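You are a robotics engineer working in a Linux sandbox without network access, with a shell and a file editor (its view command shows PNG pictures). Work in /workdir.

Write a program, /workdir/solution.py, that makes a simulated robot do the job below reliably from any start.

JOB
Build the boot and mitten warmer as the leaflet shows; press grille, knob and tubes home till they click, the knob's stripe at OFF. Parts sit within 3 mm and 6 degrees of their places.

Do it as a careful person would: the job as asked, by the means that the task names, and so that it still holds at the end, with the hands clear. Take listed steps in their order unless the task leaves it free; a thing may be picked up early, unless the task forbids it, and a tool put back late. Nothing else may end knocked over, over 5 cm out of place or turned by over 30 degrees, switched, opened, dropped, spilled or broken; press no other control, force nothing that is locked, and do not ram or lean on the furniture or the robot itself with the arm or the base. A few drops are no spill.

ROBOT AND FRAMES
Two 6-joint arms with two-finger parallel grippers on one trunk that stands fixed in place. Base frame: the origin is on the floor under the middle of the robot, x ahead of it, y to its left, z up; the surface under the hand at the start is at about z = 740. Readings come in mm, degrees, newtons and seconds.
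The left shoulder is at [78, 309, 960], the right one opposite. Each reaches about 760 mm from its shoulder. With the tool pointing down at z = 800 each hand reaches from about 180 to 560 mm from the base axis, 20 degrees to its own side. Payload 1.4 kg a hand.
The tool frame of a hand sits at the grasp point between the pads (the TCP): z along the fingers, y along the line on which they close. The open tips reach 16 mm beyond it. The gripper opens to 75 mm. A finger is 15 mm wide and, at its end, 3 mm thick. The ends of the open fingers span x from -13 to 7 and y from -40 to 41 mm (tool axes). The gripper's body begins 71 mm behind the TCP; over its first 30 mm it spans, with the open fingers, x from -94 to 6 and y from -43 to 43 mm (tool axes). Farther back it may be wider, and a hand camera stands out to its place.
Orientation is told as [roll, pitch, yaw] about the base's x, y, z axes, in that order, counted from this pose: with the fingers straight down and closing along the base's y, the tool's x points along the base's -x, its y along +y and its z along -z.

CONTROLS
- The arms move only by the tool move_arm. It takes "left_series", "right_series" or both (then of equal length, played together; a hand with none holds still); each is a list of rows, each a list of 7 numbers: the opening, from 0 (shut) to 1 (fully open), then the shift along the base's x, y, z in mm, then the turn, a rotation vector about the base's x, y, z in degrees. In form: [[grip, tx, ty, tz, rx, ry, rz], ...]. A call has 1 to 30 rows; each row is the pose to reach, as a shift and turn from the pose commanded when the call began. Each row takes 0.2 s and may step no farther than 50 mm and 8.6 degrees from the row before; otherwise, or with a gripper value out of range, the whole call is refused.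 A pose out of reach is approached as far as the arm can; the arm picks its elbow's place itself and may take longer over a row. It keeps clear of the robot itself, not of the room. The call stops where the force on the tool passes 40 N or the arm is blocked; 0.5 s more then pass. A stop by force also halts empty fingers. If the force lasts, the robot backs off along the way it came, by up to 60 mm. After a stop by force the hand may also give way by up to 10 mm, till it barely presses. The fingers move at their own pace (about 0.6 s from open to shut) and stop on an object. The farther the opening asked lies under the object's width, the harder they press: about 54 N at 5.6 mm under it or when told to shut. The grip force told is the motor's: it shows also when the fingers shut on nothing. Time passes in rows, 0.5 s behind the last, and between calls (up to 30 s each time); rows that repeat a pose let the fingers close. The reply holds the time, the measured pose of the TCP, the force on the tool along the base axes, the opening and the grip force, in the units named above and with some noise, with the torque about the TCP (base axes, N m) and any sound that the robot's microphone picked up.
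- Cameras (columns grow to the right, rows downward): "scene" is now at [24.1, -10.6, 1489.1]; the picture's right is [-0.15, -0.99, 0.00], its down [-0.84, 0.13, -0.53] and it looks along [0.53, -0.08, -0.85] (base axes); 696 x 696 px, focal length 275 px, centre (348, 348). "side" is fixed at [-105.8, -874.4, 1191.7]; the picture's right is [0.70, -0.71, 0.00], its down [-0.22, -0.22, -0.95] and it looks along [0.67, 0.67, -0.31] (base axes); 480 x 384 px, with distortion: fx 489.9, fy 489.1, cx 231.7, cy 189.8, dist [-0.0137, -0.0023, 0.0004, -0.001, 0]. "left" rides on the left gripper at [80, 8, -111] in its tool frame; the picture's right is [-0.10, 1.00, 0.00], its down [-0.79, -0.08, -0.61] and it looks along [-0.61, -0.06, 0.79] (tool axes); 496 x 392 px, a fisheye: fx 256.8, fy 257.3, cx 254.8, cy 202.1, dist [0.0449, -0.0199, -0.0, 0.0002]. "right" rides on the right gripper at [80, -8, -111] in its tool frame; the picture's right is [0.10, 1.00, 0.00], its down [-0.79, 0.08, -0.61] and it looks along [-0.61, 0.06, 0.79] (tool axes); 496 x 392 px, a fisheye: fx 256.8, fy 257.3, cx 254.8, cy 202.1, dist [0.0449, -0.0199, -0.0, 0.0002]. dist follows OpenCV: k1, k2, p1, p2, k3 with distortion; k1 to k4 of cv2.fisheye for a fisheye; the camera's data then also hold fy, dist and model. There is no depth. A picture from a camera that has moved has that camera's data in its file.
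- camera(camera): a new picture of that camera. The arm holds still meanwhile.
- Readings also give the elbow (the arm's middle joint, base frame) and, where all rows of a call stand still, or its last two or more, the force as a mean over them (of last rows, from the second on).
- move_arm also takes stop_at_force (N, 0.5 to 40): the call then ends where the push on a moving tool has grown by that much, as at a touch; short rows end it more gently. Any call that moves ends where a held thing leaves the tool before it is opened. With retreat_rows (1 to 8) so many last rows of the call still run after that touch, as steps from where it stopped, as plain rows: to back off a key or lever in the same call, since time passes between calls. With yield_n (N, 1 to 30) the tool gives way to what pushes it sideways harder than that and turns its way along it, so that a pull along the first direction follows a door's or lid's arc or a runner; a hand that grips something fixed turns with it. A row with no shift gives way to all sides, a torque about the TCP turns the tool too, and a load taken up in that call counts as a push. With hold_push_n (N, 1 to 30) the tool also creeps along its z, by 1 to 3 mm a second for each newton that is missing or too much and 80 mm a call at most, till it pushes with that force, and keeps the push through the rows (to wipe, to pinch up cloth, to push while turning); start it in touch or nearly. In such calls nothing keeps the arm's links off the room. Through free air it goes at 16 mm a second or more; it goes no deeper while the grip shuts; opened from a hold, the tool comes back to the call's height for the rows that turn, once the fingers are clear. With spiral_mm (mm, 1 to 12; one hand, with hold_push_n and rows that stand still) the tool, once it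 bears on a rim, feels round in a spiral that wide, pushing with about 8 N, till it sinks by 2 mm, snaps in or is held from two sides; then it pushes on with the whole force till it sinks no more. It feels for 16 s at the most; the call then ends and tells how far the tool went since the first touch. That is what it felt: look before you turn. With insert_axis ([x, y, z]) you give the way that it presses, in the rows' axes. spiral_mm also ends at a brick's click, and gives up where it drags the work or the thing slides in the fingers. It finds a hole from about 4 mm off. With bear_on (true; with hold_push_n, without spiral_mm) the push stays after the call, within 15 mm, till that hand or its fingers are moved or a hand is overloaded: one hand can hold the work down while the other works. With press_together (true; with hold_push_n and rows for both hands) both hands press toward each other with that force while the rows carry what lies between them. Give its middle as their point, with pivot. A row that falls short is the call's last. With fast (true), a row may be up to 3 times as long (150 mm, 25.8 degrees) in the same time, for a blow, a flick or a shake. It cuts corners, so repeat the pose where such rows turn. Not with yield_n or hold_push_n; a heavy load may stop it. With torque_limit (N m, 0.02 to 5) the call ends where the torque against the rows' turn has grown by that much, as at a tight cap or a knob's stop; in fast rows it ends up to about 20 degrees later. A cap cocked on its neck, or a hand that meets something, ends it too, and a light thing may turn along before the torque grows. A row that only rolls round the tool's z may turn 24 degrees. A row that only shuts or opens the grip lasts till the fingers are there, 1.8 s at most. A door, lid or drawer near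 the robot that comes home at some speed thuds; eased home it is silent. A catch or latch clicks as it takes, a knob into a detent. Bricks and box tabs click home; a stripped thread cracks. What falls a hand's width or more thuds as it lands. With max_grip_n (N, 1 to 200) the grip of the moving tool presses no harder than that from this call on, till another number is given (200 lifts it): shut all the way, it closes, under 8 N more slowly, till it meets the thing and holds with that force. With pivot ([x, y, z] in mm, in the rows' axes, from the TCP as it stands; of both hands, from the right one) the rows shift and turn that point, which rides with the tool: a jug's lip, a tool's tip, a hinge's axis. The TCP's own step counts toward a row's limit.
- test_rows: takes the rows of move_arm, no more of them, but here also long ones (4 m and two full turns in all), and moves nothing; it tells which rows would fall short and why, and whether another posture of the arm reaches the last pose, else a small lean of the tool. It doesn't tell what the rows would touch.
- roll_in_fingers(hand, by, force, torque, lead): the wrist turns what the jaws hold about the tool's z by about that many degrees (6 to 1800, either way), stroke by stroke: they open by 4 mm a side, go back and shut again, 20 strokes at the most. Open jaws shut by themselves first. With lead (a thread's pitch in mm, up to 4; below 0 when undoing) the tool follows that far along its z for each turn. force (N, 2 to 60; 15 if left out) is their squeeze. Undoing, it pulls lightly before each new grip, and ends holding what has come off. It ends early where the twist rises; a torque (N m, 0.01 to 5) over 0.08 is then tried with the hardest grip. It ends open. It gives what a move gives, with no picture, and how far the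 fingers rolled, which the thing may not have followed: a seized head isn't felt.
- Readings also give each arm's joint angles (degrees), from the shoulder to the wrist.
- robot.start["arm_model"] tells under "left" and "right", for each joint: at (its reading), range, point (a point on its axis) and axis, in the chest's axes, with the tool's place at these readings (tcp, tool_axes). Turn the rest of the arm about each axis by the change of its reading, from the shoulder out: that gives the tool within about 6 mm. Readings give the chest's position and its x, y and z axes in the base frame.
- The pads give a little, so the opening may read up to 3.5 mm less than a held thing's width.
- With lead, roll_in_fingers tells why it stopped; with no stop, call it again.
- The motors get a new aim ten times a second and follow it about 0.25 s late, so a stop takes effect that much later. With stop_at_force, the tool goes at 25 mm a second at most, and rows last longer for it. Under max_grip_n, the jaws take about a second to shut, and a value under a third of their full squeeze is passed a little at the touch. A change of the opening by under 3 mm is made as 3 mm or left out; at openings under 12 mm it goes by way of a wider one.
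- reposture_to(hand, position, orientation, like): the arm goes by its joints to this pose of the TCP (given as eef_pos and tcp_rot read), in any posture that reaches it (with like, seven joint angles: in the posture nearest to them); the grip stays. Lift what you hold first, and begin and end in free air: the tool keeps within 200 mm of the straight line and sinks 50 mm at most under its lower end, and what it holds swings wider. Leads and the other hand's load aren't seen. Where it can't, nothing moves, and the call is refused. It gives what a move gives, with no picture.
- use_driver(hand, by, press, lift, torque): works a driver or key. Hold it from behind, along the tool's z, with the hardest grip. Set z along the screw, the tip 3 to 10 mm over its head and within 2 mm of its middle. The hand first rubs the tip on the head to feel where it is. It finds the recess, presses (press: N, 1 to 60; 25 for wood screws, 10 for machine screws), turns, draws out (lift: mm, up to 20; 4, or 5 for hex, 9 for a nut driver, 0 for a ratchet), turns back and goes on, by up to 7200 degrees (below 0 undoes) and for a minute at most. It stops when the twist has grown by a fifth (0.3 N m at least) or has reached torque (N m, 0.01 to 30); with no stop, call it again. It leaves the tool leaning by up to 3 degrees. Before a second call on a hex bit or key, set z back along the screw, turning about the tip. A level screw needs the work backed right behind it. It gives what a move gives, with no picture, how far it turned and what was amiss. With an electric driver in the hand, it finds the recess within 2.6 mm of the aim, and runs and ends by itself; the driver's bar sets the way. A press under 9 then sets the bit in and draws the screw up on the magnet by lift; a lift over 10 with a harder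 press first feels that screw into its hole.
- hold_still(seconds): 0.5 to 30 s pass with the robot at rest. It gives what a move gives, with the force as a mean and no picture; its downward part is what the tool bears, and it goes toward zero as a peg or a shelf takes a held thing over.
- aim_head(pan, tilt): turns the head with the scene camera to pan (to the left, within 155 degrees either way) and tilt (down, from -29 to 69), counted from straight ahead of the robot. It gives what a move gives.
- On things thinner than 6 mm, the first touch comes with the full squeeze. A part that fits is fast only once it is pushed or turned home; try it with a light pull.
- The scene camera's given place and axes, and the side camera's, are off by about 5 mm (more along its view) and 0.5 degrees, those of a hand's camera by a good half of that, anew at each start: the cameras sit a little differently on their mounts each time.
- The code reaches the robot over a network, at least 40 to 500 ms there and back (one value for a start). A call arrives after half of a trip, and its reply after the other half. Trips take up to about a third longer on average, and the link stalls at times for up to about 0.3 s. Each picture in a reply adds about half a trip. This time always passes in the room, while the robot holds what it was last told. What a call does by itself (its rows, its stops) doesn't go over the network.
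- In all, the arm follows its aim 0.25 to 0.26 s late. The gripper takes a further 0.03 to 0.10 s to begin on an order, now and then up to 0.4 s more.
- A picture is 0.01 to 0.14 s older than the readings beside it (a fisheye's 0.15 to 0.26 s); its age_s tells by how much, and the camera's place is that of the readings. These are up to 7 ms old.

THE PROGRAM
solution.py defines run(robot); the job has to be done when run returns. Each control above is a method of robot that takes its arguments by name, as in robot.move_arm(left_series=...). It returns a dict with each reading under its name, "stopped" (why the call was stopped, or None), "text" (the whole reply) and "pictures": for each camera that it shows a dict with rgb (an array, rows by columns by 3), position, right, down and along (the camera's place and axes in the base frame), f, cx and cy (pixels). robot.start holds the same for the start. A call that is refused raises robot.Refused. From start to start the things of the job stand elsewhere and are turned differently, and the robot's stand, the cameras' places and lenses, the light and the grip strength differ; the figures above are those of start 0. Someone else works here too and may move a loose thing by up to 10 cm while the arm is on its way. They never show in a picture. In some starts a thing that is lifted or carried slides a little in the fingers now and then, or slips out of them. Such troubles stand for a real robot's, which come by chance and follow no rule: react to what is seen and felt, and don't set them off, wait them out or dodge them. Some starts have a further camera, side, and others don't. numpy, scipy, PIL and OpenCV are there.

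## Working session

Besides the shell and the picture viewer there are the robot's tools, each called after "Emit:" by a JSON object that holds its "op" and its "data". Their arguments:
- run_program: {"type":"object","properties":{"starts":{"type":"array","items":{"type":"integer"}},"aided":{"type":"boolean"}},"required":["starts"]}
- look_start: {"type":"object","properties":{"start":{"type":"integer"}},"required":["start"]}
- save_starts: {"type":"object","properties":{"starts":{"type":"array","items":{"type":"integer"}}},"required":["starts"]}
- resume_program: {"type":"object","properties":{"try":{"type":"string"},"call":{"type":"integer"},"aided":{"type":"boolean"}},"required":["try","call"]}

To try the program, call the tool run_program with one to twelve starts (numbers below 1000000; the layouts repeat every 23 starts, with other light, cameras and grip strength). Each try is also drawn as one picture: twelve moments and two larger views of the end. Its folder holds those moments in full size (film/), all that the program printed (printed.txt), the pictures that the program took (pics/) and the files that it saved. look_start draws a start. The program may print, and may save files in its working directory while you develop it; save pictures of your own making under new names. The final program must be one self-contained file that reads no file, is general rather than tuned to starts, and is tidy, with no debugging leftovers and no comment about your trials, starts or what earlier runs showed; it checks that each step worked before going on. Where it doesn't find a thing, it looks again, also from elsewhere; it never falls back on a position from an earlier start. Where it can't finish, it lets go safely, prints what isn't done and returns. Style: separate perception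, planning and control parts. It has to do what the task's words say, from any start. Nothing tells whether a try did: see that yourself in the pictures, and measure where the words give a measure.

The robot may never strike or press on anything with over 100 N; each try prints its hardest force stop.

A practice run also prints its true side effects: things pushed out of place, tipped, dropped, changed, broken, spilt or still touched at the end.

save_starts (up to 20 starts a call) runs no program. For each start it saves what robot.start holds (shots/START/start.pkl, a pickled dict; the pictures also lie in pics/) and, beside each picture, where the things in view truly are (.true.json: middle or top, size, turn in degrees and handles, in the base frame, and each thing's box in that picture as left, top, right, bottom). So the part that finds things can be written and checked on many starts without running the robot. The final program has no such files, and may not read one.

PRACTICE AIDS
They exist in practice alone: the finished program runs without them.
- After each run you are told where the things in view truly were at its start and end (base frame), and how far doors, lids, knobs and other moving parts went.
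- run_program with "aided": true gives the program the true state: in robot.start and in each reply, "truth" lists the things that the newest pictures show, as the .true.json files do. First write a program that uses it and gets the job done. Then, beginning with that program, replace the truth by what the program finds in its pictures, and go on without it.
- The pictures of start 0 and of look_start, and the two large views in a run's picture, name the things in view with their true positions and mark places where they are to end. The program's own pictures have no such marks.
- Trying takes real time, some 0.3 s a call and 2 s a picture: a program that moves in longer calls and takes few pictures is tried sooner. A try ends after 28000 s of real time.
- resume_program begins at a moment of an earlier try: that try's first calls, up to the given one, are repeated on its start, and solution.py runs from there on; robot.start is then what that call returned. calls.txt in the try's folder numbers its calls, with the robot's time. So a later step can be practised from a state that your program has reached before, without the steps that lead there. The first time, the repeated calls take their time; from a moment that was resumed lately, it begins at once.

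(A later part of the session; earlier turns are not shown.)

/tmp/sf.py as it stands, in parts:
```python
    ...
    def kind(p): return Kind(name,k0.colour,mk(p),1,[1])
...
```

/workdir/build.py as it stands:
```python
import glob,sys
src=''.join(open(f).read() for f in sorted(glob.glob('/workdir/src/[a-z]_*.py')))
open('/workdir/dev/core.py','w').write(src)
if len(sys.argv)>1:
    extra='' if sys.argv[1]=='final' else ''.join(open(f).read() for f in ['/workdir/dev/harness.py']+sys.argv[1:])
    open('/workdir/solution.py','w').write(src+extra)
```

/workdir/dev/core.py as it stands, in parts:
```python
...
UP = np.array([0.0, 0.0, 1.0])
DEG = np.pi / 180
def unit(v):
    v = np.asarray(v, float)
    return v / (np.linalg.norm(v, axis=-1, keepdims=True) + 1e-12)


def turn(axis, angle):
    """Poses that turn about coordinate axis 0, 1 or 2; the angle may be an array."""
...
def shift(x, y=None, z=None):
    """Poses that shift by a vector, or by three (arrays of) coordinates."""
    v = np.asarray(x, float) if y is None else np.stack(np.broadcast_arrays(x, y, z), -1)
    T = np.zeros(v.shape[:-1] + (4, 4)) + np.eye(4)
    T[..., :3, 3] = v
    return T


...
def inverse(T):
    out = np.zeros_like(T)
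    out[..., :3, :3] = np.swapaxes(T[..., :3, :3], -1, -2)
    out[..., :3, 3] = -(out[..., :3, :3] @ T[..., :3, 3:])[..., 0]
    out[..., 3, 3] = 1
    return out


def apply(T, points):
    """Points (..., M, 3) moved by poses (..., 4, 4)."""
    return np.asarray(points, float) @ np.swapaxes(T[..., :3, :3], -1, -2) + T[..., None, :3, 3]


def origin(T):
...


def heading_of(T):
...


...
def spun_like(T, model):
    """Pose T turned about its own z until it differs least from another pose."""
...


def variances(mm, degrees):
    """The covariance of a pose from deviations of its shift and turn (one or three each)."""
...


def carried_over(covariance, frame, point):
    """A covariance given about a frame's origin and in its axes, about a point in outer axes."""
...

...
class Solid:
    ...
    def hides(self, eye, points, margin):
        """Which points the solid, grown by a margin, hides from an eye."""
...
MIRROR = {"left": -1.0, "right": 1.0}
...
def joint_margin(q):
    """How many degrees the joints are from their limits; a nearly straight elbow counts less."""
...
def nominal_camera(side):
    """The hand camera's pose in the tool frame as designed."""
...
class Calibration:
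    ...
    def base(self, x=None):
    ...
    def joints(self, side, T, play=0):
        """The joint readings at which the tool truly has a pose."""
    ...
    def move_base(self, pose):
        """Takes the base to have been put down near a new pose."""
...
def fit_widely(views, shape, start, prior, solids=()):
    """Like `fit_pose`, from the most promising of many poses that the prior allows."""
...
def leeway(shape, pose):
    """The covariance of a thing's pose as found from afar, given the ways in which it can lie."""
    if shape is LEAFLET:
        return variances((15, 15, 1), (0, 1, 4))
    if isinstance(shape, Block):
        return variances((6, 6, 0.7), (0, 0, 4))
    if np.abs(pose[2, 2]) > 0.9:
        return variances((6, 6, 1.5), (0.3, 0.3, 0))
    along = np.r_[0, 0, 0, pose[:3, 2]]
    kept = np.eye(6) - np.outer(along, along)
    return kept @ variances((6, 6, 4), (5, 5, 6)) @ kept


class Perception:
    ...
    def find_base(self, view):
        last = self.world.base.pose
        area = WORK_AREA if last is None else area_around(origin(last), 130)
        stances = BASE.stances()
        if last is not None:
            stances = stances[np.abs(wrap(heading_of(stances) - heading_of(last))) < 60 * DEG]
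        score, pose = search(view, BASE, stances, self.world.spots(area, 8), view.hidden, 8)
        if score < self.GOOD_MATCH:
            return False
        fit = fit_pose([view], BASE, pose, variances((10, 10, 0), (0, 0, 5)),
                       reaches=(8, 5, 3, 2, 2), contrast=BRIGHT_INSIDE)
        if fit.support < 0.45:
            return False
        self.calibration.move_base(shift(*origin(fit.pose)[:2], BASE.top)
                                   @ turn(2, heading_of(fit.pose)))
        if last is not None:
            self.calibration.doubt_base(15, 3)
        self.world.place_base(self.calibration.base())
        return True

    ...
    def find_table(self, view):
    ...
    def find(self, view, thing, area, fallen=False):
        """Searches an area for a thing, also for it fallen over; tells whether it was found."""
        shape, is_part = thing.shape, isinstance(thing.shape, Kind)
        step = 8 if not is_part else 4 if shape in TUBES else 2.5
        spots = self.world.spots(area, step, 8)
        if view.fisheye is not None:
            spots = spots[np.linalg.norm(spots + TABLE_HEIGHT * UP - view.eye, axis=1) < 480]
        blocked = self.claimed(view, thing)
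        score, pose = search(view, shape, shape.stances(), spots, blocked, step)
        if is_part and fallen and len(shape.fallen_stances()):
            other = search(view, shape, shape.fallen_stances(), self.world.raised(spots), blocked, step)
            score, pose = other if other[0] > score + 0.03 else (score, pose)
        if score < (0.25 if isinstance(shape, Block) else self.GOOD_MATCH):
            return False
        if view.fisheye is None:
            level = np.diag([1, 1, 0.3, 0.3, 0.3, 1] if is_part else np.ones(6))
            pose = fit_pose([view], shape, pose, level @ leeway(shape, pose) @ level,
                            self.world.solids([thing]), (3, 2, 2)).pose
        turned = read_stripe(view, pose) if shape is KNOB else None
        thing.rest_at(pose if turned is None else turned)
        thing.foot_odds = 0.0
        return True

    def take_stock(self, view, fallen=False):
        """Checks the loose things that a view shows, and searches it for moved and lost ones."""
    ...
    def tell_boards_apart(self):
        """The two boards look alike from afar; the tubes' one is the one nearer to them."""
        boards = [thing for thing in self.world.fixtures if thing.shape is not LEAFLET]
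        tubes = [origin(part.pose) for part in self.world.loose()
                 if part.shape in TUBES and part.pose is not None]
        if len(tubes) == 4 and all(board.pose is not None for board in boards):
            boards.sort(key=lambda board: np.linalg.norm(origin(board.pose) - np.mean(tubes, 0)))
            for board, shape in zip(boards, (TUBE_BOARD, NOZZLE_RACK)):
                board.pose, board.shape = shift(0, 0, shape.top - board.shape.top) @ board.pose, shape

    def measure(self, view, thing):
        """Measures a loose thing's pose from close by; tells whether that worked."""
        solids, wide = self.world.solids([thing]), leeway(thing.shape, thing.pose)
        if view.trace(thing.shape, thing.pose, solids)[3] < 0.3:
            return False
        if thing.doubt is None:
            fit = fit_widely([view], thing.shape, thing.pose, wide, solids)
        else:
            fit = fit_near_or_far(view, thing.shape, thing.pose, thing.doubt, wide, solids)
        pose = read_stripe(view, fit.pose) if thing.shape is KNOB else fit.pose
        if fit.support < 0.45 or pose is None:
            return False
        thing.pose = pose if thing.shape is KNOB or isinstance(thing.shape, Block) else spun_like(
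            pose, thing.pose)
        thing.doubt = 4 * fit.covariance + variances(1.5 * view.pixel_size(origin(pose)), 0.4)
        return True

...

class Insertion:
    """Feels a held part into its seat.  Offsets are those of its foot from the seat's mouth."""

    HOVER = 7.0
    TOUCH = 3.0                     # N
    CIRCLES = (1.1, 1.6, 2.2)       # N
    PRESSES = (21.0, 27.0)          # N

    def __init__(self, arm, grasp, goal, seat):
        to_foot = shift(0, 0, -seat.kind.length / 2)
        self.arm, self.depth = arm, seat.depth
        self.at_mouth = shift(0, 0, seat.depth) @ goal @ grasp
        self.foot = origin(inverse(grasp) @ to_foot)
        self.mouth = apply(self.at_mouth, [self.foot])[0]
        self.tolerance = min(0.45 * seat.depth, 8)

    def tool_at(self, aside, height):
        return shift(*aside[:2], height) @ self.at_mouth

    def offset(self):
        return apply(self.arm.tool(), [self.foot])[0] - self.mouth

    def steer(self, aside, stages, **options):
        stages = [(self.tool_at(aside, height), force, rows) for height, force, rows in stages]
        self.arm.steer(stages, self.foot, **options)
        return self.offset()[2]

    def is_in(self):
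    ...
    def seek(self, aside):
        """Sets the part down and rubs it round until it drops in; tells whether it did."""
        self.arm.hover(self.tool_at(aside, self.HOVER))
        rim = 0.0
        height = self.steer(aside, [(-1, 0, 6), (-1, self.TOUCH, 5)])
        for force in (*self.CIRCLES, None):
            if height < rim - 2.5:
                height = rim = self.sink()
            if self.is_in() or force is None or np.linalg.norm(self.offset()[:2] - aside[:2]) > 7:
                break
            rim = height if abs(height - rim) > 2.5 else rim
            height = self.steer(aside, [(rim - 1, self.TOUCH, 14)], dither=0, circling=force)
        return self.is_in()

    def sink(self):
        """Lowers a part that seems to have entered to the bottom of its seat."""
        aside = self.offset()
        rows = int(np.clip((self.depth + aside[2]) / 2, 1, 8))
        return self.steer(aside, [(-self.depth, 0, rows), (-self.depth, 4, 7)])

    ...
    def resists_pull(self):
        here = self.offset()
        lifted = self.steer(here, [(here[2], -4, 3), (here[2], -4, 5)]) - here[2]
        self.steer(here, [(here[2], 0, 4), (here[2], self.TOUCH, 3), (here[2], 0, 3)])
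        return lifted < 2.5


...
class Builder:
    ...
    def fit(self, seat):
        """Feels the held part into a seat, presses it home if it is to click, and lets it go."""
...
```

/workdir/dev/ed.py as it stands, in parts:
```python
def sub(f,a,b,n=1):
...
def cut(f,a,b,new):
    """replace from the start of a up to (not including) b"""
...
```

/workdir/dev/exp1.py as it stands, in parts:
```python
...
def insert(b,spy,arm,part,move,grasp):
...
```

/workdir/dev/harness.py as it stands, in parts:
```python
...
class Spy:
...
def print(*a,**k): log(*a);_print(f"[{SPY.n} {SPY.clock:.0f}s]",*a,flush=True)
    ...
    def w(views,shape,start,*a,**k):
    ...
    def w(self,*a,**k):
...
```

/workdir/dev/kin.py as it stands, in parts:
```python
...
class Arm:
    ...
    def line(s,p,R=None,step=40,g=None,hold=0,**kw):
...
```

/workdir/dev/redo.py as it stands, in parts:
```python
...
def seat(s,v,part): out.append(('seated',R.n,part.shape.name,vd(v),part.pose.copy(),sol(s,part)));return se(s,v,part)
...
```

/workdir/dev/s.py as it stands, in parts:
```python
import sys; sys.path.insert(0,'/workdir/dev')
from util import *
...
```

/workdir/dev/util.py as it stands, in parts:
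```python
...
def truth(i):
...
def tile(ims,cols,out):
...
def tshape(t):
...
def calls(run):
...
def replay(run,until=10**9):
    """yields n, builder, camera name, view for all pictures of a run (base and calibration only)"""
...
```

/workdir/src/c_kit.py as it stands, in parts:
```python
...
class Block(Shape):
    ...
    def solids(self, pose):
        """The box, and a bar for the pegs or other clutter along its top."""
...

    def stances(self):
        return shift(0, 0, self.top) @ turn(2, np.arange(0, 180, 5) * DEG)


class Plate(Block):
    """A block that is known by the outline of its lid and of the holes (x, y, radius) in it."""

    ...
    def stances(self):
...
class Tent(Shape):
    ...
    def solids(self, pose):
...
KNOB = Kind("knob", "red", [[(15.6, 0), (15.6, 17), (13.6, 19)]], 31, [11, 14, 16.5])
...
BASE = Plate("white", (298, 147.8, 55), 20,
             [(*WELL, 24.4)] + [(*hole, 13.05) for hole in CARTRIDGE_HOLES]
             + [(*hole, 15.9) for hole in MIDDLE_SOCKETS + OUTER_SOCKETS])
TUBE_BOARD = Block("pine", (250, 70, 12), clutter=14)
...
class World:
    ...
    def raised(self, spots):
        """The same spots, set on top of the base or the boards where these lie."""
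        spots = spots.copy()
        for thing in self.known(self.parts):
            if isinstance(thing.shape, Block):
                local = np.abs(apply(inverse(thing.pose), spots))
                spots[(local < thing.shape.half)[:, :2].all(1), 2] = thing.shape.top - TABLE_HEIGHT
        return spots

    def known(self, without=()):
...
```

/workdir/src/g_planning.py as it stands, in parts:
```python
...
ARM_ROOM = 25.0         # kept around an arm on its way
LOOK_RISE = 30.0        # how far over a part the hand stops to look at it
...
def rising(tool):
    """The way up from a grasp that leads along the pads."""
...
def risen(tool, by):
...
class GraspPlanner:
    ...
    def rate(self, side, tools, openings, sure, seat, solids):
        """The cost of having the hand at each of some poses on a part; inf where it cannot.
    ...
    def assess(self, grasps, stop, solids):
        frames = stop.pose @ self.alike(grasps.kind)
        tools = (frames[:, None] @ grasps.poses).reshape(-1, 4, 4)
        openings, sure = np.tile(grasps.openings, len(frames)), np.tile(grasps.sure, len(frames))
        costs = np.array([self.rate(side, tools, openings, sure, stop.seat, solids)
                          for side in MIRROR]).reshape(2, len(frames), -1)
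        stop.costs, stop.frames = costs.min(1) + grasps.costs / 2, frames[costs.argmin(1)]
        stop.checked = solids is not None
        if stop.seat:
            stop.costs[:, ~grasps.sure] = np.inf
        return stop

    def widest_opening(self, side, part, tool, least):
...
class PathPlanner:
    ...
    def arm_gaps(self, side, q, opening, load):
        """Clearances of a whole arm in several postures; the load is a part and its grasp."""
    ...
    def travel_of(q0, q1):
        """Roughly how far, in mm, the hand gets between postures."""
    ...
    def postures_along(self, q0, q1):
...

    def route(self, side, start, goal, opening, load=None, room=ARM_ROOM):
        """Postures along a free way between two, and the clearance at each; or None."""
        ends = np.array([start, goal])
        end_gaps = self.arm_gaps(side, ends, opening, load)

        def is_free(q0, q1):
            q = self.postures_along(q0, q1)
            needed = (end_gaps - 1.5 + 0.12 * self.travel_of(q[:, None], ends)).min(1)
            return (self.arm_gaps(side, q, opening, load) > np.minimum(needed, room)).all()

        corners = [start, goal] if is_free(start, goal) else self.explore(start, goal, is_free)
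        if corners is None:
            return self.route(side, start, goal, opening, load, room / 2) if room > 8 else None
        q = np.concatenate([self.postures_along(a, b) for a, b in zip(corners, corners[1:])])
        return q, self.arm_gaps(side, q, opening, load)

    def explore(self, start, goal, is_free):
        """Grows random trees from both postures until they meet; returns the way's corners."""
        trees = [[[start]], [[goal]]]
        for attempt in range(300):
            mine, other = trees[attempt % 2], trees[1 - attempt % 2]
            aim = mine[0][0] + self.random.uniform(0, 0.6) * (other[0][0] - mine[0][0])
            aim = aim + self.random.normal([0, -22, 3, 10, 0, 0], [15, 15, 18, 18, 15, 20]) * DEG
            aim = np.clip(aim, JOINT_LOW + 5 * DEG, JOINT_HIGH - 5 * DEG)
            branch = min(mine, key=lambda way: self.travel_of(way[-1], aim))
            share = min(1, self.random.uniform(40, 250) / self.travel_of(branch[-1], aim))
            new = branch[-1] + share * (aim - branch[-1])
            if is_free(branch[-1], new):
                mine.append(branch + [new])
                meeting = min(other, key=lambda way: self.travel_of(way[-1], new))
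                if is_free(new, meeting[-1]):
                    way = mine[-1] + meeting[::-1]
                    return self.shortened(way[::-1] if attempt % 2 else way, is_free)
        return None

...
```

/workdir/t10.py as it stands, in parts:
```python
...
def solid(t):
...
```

View /workdir/view/a.png

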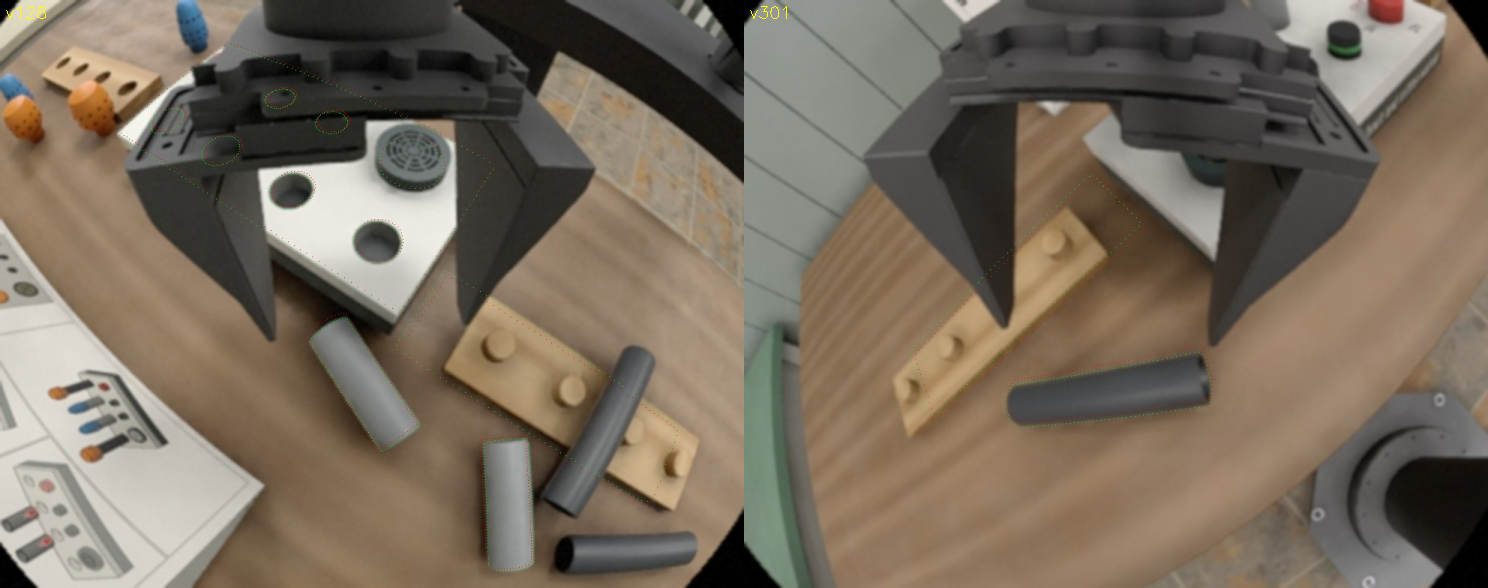

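```bash
cd /workdir && cat dev/s.py; ls shots/0/pics; python - <<'EOF'
import sys;sys.path.insert(0,'/workdir/dev')
from ed import *
sub('f','''        return variances((6, 6, 0.7), (0, 0, 4))
''','''        return carried_over(variances((20, 6, 0.7), (0, 0, 4)), pose, origin(pose))
''')
sub('f','''        if view.fisheye is None:
            level = np.diag([1, 1, 0.3, 0.3, 0.3, 1] if is_part else np.ones(6))
''','''        if isinstance(shape, Block):
            pose = fit_widely([view], shape, pose, leeway(shape, pose), self.world.solids([thing])).pose
        elif view.fisheye is None:
            level = np.diag([1, 1, 0.3, 0.3, 0.3, 1] if is_part else np.ones(6))
''')
sub('f','''        thing.pose = pose if thing.shape is KNOB or isinstance(thing.shape, Block) else spun_like(
            pose, thing.pose)
''','''        if isinstance(thing.shape, Block):
            thing.pose = thing.shape.on_table(pose)
            return True
        thing.pose = pose if thing.shape is KNOB else spun_like(pose, thing.pose)
''')
sub('f','''        self.calibration.move_base(shift(*origin(fit.pose)[:2], BASE.top)
                                   @ turn(2, heading_of(fit.pose)))
''','''        self.calibration.move_base(BASE.on_table(fit.pose))
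''')
sub('f',"board.pose, board.shape = shift(0, 0, shape.top - board.shape.top) @ board.pose, shape","board.pose, board.shape = shape.on_table(board.pose), shape")
sub('c','''    def stances(self):
        return shift(0, 0, self.top) @ turn(2, np.arange(0, 180, 5) * DEG)
''','''    def stances(self):
        return shift(0, 0, self.top) @ turn(2, np.arange(0, 180, 5) * DEG)

    def on_table(self, pose):
        return shift(*origin(pose)[:2], self.top) @ turn(2, heading_of(pose))
''')
cut('h','class Insertion:','    def tool_at(','''class Insertion:
    """Feels a held part into its seat.  Offsets are those of its foot from the seat's mouth.

    A seat on a tube is treated more gently, since a small sideways push unlatches the tube.
    """

    HOVER = 7.0
    PRESSES = (21.0, 27.0)          # N

    def __init__(self, arm, grasp, goal, seat):
        to_foot = shift(0, 0, -seat.kind.length / 2)
        self.arm, self.depth = arm, seat.depth
        self.at_mouth = shift(0, 0, seat.depth) @ goal @ grasp
        self.foot = origin(inverse(grasp) @ to_foot)
        self.mouth = apply(self.at_mouth, [self.foot])[0]
        self.tolerance = min(0.45 * seat.depth, 8)
        self.dip, self.touch = (5.0, 0.8) if seat.on else (1.0, 3.0)            # mm, N
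        self.circles = (0.8, 1.2) if seat.on else (1.1, 1.6, 2.2)               # N

''')
sub('h','''[(-1, 0, 6), (-1, self.TOUCH, 5)])
        for force in (*self.CIRCLES, None):''','''[(-self.dip, 0, 6), (-self.dip, self.touch, 5)])
        for force in (*self.circles, None):''')
sub('h',"[(rim - 1, self.TOUCH, 14)]","[(rim - self.dip, self.touch, 14)]")
sub('h',"(-self.depth, 4, 7)]","(-self.depth, self.touch + 1, 7)]")
sub('h',"(here[2], self.TOUCH, 3)","(here[2], self.touch, 3)")
EOF
python build.py
```

```text
import sys; sys.path.insert(0,'/workdir/dev')
from util import *
class Rob:
    def __init__(s,st): s.start=st
    def camera(s,camera): return {'pictures':s.start['pictures']}
ims=[]
for i in map(int,sys.argv[1:]):
    r=Rob(start(i));cal=Calibration();w=World(leaflet_steps());arms={s:Arm(r,s,cal) for s in MIRROR};pe=Perception(r,arms,w,cal)
    t=time.time();v=pe.look('scene');pe.take_stock(v);t=time.time()-t
    th=[tshape(x) for x in truth(i)];off=origin(w.base.pose)-[origin(T) for s,T in th if s is BASE][0];line=[]
    for x in w.parts+w.fixtures[1:]:
        nm=getattr(x.shape,'name','block')[:4]
        c=[T for s,T in th if s is x.shape or (isinstance(s,Block) and isinstance(x.shape,Block))]
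        if x.pose is None: line.append(nm+':-');continue
        if not c: line.append(nm+':?');continue
        T=min(c,key=lambda T:np.linalg.norm(origin(T)-origin(x.pose)));d=origin(x.pose)-off-origin(T);e=np.linalg.norm(d[:2])
        ex=''
        if x.shape is KNOB: ex=f'/{wrap(heading_of(x.pose)-heading_of(T))/DEG:.0f}'
        if x.shape in TUBES: ex=f'/{np.degrees(np.arccos(min(1,abs(T[:3,2]@x.pose[:3,2])))):.0f}'
        line.append(f"{nm}:{e:.0f}{ex}"+('!!!' if e>12 else ''))
    print(i,f'{t:.0f}s',w.fixtures[0].pose is not None,' '.join(line),flush=True)
    im=canvas(v,2)
    for x in w.known(): dots(im,v,x.shape.outline(x.pose,v.eye)[0],(0,255,0) if x.shape is not NOZZLE_RACK else (255,0,255))
    im[cv2.Canny(cv2.resize((v.hidden*255).astype(np.uint8),None,fx=2,fy=2),50,100)>0]=(0,0,255)
    u=(v.pixels(np.array([560,0,740.]))*2).astype(int);cv2.imwrite(f'view/s{i}.png',im[max(u[1]-300,0):u[1]+240,max(u[0]-500,0):u[0]+500])
000_left.json
000_left.png
000_left.true.json
000_right.json
000_right.png
000_right.true.json
000_scene.json
000_scene.png
000_scene.true.json
000_side.json
000_side.png
000_side.true.json
```

```bash
cd /workdir && cat > dev/pic.py <<'EOF'
import sys;sys.path.insert(0,'/workdir/dev')
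from util import *
# usage: pic.py cols scale run:n,n ...
ims=[];sc=float(sys.argv[2])
for a in sys.argv[3:]:
    r,ns=a.split(':');C=calls(r)
    for n in map(int,ns.split(',')):
        name,kw,rep=C[n];im=rep['pictures'][kw['camera']]['rgb'][:,:,::-1]
        im=(255*(im/255.)**.8).astype(np.uint8)
        if kw['camera']!='scene': im=im[::-1,::-1]
        im=cv2.resize(im,None,fx=sc,fy=sc,interpolation=cv2.INTER_CUBIC);cv2.putText(im,f'{r} {n}',(3,14),0,.5,(0,255,255));ims.append(im)
tile(ims,int(sys.argv[1]),'/workdir/view/a.png')
EOF
python dev/pic.py 3 0.9 019_start4:260,266,368
```

```text
(no output)
```

View /workdir/view/a.png

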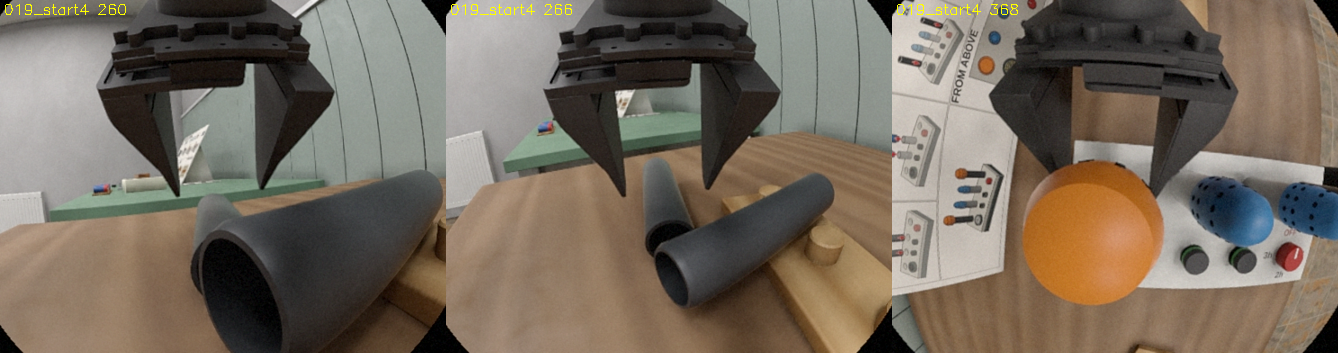

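```bash
cd /workdir && python - <<'EOF'
import sys;sys.path.insert(0,'/workdir/dev')
from ed import *
sub('g','''        costs = np.array([self.rate(side, tools, openings, sure, stop.seat, solids)
                          for side in MIRROR]).reshape(2, len(frames), -1)
''','''        costs = np.array([self.rate(side, tools, openings, sure, stop.seat, solids)
                          for side in MIRROR])
        if solids and not stop.seat:
            k = np.flatnonzero(np.isfinite(costs).any(0))
            eyes = origin(risen(tools[k], LOOK_RISE) @ nominal_camera("left"))
            costs[:, k] += 3 * np.any([solid.hides(origin(stop.pose), eyes, 0) for solid in solids], 0)
        costs = costs.reshape(2, len(frames), -1)
''')
cut('g','    def route(self, side, start, goal','    def explore(','''    def escape(self, side, q, opening, load):
        """Postures along the straight way that best takes the hand from a tight place."""
        tool = self.calibration.tool(side, q)
        back = -tool[:3, 2]
        ways = unit([rising(tool), rising(tool) + back, back, back * [1, 1, 0.2], UP])
        lengths = np.arange(0, 121, 8)
        postures = self.calibration.joints(side, shift(ways[:, None] * lengths[:, None]) @ tool)
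        gaps, margins = self.arm_gaps(side, postures, opening, load), joint_margin(postures)
        fine = (margins > min(margins[0, 0] - 0.1, 1)) & (gaps > np.maximum.accumulate(gaps, 1) - 1.5)
        merits = np.where(np.logical_and.accumulate(fine, 1),
                          np.minimum(gaps, ARM_ROOM) - 0.05 * lengths, -np.inf)
        way, last = np.unravel_index(merits.argmax(), merits.shape)
        return [q] + list(postures[way, 1:last + 1])

    def route(self, side, start, goal, opening, load=None):
        """Postures along a free way between two, and the clearance at each; or None."""
        out, back = (self.escape(side, q, opening, load) for q in (start, goal))
        ends = np.array([out[-1], back[-1]])
        end_gaps = self.arm_gaps(side, ends, opening, load)

        def is_free(room, q0, q1):
            q = self.postures_along(q0, q1)
            needed = (end_gaps - 1.5 + 0.12 * self.travel_of(q[:, None], ends)).min(1)
            return (self.arm_gaps(side, q, opening, load) > np.minimum(needed, room)).all()

        for room in ARM_ROOM / np.array([1, 2, 4]):
            corners = list(ends) if is_free(room, *ends) else self.explore(*ends, partial(is_free, room))
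            if corners:
                corners = out[:-1] + corners + back[-2::-1]
                q = np.concatenate([self.postures_along(a, b) for a, b in zip(corners, corners[1:])])
                return q, self.arm_gaps(side, q, opening, load)
        return None

''')
sub('f','''        """Measures a loose thing's pose from close by; tells whether that worked."""''','''        """Measures a loose thing from close by; tells whether it is there, None if hidden."""''')
sub('f','''[3] < 0.3:
            return False''','''[3] < 0.3:
            return None''')
EOF
grep -n "back\[-2::-1\]" src/g_planning.py; python -c "
b=[1];print(b[-2::-1]); b=[1,2,3]; print(b[-2::-1])"; python build.py dev/full.py; cat > dev/sv.py <<'EOF'
import sys; sys.path.insert(0,'/workdir/dev')
from util import *
# survey errors on the first head picture of runs
for run in sys.argv[1:]:
    i=int(run.split('start')[1])%23
    for n,b,cam,v in replay(run):
        if cam=='scene': break
    t=time.time();pe=b.eyes;w=b.world;pe.find_table(v);pe.take_stock(v);t=time.time()-t
    th=[tshape(x) for x in truth(i)];off=origin(w.base.pose)-[origin(T) for s,T in th if s is BASE][0];line=[]
    for x in w.parts+w.fixtures[1:]:
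        nm=getattr(x.shape,'name','board' if x.shape is TUBE_BOARD else 'rack')[:4]
        c=[T for s,T in th if s is x.shape]
        if x.pose is None: line.append(nm+':-');continue
        if not c: line.append(nm+':?');continue
        T=min(c,key=lambda T:np.linalg.norm(origin(T)-origin(x.pose)));d=origin(x.pose)-off-origin(T);e=np.linalg.norm(d[:2])
        if e>6: line.append(f"{nm}:{e:.0f}")
    print(run,f'{t:.0f}s',w.fixtures[0].pose is not None,' '.join(line),flush=True)
EOF
python dev/sv.py $(cd runs; ls -d 017* 018* 019*)
```

```text
329:                corners = out[:-1] + corners + back[-2::-1]
[]
[2, 1]
017_start4 3s True long:8
017_start8 3s True long:13 long:10
018_start23 3s True rack:9
018_start24 3s True 
018_start25 3s True shor:8 long:6
018_start32 3s True shor:7 long:15
018_start34 3s True boar:?
018_start39 3s True rack:8 boar:?
019_start13 3s True long:6 rack:9
019_start4 3s True long:8
```

Emit:
{"op": "run_program", "data": {"starts": [1,16], "aided": true}}

```text
start 1: the program ran to its end; ended at 919 s after 365 calls; force stops 0; side effects: none; picture: runs/020_start1/film.png
truly, at the start (base frame, mm): blower base middle [430.0, 30.0, 773.0], turned -93.0 degrees; fan impeller middle [344.0, 259.0, 753.0], turned -88.0 degrees; charcoal cartridge middle [283.0, 68.0, 760.0], turned 166.0 degrees; charcoal cartridge middle [373.0, -385.0, 760.0], turned 162.0 degrees; boot nozzle middle [262.0, -109.0, 774.0], turned 38.0 degrees; mitten nozzle middle [333.0, -251.0, 779.0], turned -37.0 degrees; mitten nozzle middle [627.0, -382.0, 779.0], turned 115.0 degrees; boot nozzle middle [259.0, -15.0, 774.0], turned 123.0 degrees; long air tube middle [398.0, 431.0, 756.0], turned -26.0 degrees; short air tube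 middle [539.0, 298.0, 756.0], turned 174.0 degrees; short air tube middle [563.0, 238.0, 756.0], turned 127.0 degrees; long air tube middle [591.0, 359.0, 756.0], turned 35.0 degrees; fan grille middle [328.0, 378.0, 750.0], turned 100.0 degrees; timer knob middle [276.0, -346.0, 749.0], turned -165.0 degrees; nozzle rack middle [450.0, -270.0, 749.0], turned -90.0 degrees; tube board middle [495.0, 368.0, 753.0], turned -97.0 degrees
truly, at the end (base frame, mm): blower base middle [430.0, 30.0, 773.0], turned -92.0 degrees; fan impeller middle [400.0, 126.0, 788.0], turned 128.0 degrees; charcoal cartridge middle [396.0, 51.0, 795.0], turned 6.0 degrees; charcoal cartridge middle [394.0, -5.0, 795.0], turned 54.0 degrees; boot nozzle middle [463.0, -83.0, 927.0], turned -2.0 degrees; mitten nozzle middle [466.0, -9.0, 886.0], turned -54.0 degrees; mitten nozzle middle [469.0, 65.0, 886.0], turned 135.0 degrees; boot nozzle middle [473.0, 139.0, 927.0], turned -142.0 degrees; long air tube middle [463.0, -83.0, 843.0], turned -94.0 degrees; short air tube middle [469.0, 65.0, 820.0], turned 139.0 degrees; short air tube middle [466.0, -9.0, 820.0], turned 48.0 degrees; long air tube middle [472.0, 139.0, 843.0], turned 12.0 degrees; fan grille middle [400.0, 126.0, 799.0], turned -7.0 degrees; timer knob middle [391.0, -74.0, 805.0], turned -94.0 degrees; tube board middle [495.0, 368.0, 753.0], turned -97.0 degrees; nozzle rack middle [450.0, -270.0, 749.0], turned -90.0 degrees
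[365 919s] UNDONE [] real 1150s cpu 52s pics 95

start 16: the program ran to its end; ended at 906 s after 406 calls; force stops 0; side effects: none; picture: runs/020_start16/film.png
truly, at the start (base frame, mm): blower base middle [565.0, -71.0, 773.0], turned 1.0 degrees; fan impeller middle [377.0, 75.0, 753.0], turned 103.0 degrees; charcoal cartridge middle [366.0, -75.0, 760.0], turned -96.0 degrees; charcoal cartridge middle [358.0, -353.0, 760.0], turned 130.0 degrees; boot nozzle middle [435.0, -433.0, 774.0], turned -151.0 degrees; mitten nozzle middle [569.0, -189.0, 779.0], turned -61.0 degrees; mitten nozzle middle [501.0, -212.0, 779.0], turned 30.0 degrees; boot nozzle middle [430.0, -257.0, 774.0], turned -119.0 degrees; long air tube middle [771.0, 236.0, 756.0], turned -58.0 degrees; short air tube middle [548.0, 219.0, 763.0], turned 147.0 degrees; short air tube middle [698.0, 57.0, 756.0], turned 147.0 degrees; long air tube middle [544.0, 269.0, 762.0], turned -104.0 degrees; fan grille middle [443.0, 364.0, 750.0], turned 98.0 degrees; timer knob middle [721.0, -369.0, 749.0], turned 64.0 degrees; nozzle rack middle [550.0, -370.0, 749.0], turned -90.0 degrees
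truly, at the end (base frame, mm): blower base middle [565.0, -71.0, 773.0], turned 1.0 degrees; fan impeller middle [470.0, -107.0, 788.0], turned 89.0 degrees; charcoal cartridge middle [366.0, -76.0, 760.0], turned -96.0 degrees; charcoal cartridge middle [358.0, -353.0, 760.0], turned 130.0 degrees; boot nozzle middle [435.0, -433.0, 774.0], turned -151.0 degrees; mitten nozzle middle [569.0, -189.0, 779.0], turned -61.0 degrees; mitten nozzle middle [501.0, -212.0, 779.0], turned 30.0 degrees; boot nozzle middle [430.0, -257.0, 774.0], turned -119.0 degrees; long air tube middle [771.0, 236.0, 756.0], turned -58.0 degrees; short air tube middle [548.0, 219.0, 763.0], turned 147.0 degrees; short air tube middle [698.0, 57.0, 756.0], turned 147.0 degrees; long air tube middle [544.0, 269.0, 762.0], turned -104.0 degrees; fan grille middle [470.0, -106.0, 799.0], turned 99.0 degrees; timer knob middle [595.0, -118.0, 804.0], turned 88.0 degrees
[118 254s] Setback: the knob is not in its place.
[151 328s] Setback: no knob is to be seen.
[183 404s] Setback: no knob is to be seen.
[216 482s] Setback: no knob is to be seen.
[249 560s] Setback: no knob is to be seen.
[280 628s] Setback: no knob is to be seen.
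[312 700s] Setback: no knob is to be seen.
[343 768s] Setback: no knob is to be seen.
[374 836s] Setback: no knob is to be seen.
[405 901s] Setback: no knob is to be seen.
[406 906s] UNDONE ['knob', 'cartridge', 'cartridge', 'short tube', 'short tube', 'mitten nozzle', 'mitten nozzle', 'long tube', 'long tube', 'boot nozzle', 'boot nozzle'] real 1002s cpu 47s pics 150
```

```bash
cd /workdir && awk '/======== knob/{f=1} f' runs/020_start16/log.txt | cut -c1-180 | head -75
```

```text
[ 65   142] supply ======== knob (real 155s, 22 pics)
[ 65   142]  next_move: knob right cost 12.7 sure True from [ 728. -366.  749.] lean 45 roll -0 to [360. -20. 750.] lean 45 hold 7 open 43 
[ 65   142]  route: left 124 min gap 21 
[ 68   153]  look: right base False  
[ 68   153]  measure: knob True sup 1.00 vis 1.00 moved 1.2mm 0.0d [ 727.5 -365.2  749.6] lean 0 ERR [2.4 1.9 0.6] tilt est 0 true 0 yaw err 0.2 
[ 68   153]  next_move: knob right cost 12.7 sure True from [ 727. -365.  750.] lean 45 roll 0 to [360. -20. 750.] lean 45 hold 7 open 43 
[ 71   162]  look: right base False  
[ 71   162]  measure: knob True sup 1.00 vis 1.00 moved 3.4mm 0.1d [ 726.4 -364.4  752.7] lean 0 ERR [1.3 2.7 3.7] tilt est 0 true 0 yaw err 2.8 
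[ 73   166]  grip: width 30.2 at [ 6.2  0.  13.5] ax -45.2 -0.0 
[ 75   168]  look: right base False  
[ 75   168]  measure_held: sup 0.84 vis 0.62 moved 4.9mm 0.5d at [ 1.3 -0.  12.9] ax -44.7 -0.1 ERR [2.7 2.1 3. ] tilt est 1 true 1 yaw err 3.6 
[ 75   168]  put_down 
[ 75   168]   route: right 122 min gap 18 
[ 77   174]   look: right base False  
[ 77   174]   measure_held: sup 0.87 vis 0.62 moved 0.7mm 0.2d at [ 1.9 -0.2 13. ] ax -44.5 -0.0 ERR [ 0.2 -0.2 -0. ] tilt est 0 true 1 yaw err 3.2 
[ 82   183]   let_go:  
[ 82   183] supply ======== knob (real 207s, 26 pics)
[ 82   183]  next_move: knob right cost 5.1 sure True from [359. -20. 750.] lean 45 roll 0 to (105.0, -34.0) lean 45 hold 7 open 43 
[ 82   183]  route: right 74 min gap -2 
[ 84   187]  look: right base False  
[ 84   187]  measure: knob True sup 0.99 vis 1.00 moved 1.6mm 0.1d [360.5 -21.4 749.5] lean 0 ERR [ 0.9 -0.9  0.5] tilt est 0 true 0 yaw err 0.6 
[ 84   187]  measure: cartridge True sup 0.92 vis 1.00 moved 3.0mm 0.2d [371.5 -75.4 758.7] lean 0 ERR [ 1.7 -0.9 -1.3] tilt est 0 true 0 
[ 84   187]  next_move: knob right cost 5.1 sure True from [361. -21. 750.] lean 45 roll -0 to (105.0, -34.0) lean 45 hold 7 open 43 
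[ 87   195]  look: right base False  
[ 87   195]  measure: knob True sup 0.94 vis 0.44 moved 1.2mm 0.1d [359.9 -22.1 750.2] lean 0 ERR [ 0.2 -1.6  1.2] tilt est 0 true 0 yaw err 1.5 
[ 89   200]  grip: width 30.4 at [ 6.4 -0.  13.4] ax -45.1 0.0 
[ 91   202]  look: right base False  
[ 91   202]  measure_held: sup 0.98 vis 0.69 moved 0.7mm 0.7d at [ 5.8 -0.2 13.2] ax -44.4 0.2 ERR [ 0.3 -0.9  1.4] tilt est 1 true 1 yaw err 1.5 
[ 91   202]  fit 
[ 94   208]   look: right base True sup 0.88 vis 0.42 moved 2.2mm 0.2d surprise 2.1 
[ 94   208]   measure_held: sup 0.75 vis 0.70 moved 0.3mm 0.6d at [ 6.2 -0.2 13.5] ax -45.7 -0.1 ERR [-1.2  0.4  0.2] tilt est 1 true 1 yaw err -87.5 
[ 96   216]   steer: aim [0. 0.] F 3.0 h -1.0 circ 0 -> [-78.9 -13.1 -10.8] w 30.4 
[ 97   218]   steer: aim [-78.9 -13.1] F 4.0 h -11.0 circ 0 -> [-77.2 -15.7 -11.6] w 30.4 
[ 97   218]   seek: True 
[ 98   222]   steer: aim [-77.2 -15.7] F 21.0 h -11.6 circ 0 -> [-78.8 -16.5 -11.6] w 30.4 
[ 99   225]   TEXT move_arm stopped in row 12 (right hand): the arm was blocked; the commanded pose is now the measured one None
[101   228]   steer: aim [-77.2 -15.7] F 0 h -11.6 circ 0 -> [-78.  -13.7 -11.2] w 30.4 
[101   228]   press: False 
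[104   232]   grip: width 30.4 at [-1.5  0.  26.3] ax -46.4 -0.0 
[105   235]   TEXT move_arm stopped in row 12 (right hand): the arm was blocked; the commanded pose is now the measured one None
[107   239]   TEXT move_arm stopped in row 10 (right hand): the arm was blocked; the commanded pose is now the measured one None
[109   242]   steer: aim [ 0. -0.] F 0 h -11.0 circ 0 -> [  0.9   0.4 -10.3] w 30.4 
[109   242]   press: False 
[110   244]   steer: aim [0.9 0.4] F -4 h -10.3 circ 0 -> [17.8 12.  23.6] w 30.4 
[111   247]   steer: aim [0.9 0.4] F 0 h -10.3 circ 0 -> [ 2.3 -1.2 -7.6] w 30.4 
[111   247]   resists_pull: False 
[113   250]   let_go:  
[114   250]   look: right base True sup 0.82 vis 0.71 moved 1.0mm 0.2d surprise 1.4 
[114   250]   measure_seated: knob False sup 0.04 vis 1.00 moved 1.3mm 0.1d lean 0.0 ERR [75.6 14.8  1.5] tilt est 0 true 0 yaw err -87.0 
[116   253]   look: right base True sup 1.00 vis 0.51 moved 1.0mm 0.3d surprise 1.9 
[116   253]   measure_seated: knob False sup 0.12 vis 1.00 moved 0.7mm 0.0d lean 0.0 ERR [75.6 14.8  1.5] tilt est 0 true 0 yaw err -87.0 
[118   254]   look: right base True sup 0.96 vis 0.41 moved 2.2mm 0.2d surprise 3.6 
[118   254]   measure_seated: knob False sup 0.08 vis 1.00 moved 1.8mm 0.2d lean 0.0 ERR [75.6 14.8  1.5] tilt est 0 true 0 yaw err -87.0 
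[118   254] Setback: the knob is not in its place.
[118   254] clear_hands 
[118   254] supply ======== knob (real 327s, 33 pics)
[118   254]  survey 
[120   260]   look: scene base True sup 0.98 vis 0.91 moved 1.9mm 0.2d surprise 2.5 
[120   260]   find: knob False  
[120   260]   find: knob False  
[120   260]  survey: lost: ['knob'] 
[120   260]  look_among 
[122   266]   look: right base True sup 0.96 vis 0.36 moved 1.4mm 0.2d surprise 1.6 
[122   266]   find: knob False  
[122   266]   find: knob False  
[122   266]  look_among 
[125   274]   look: left base True sup 1.00 vis 0.31 moved 2.3mm 0.3d surprise 2.4 
[125   274]   find: knob False  
[125   274]   find: knob False  
[125   274]  look_among 
[128   282]   look: right base False  
[128   282]   find: knob False  
[128   282]   find: knob False  
[128   282]  look_among 
[130   285]   look: right base True sup 0.95 vis 0.69 moved 0.9mm 0.1d surprise 1.4 
```

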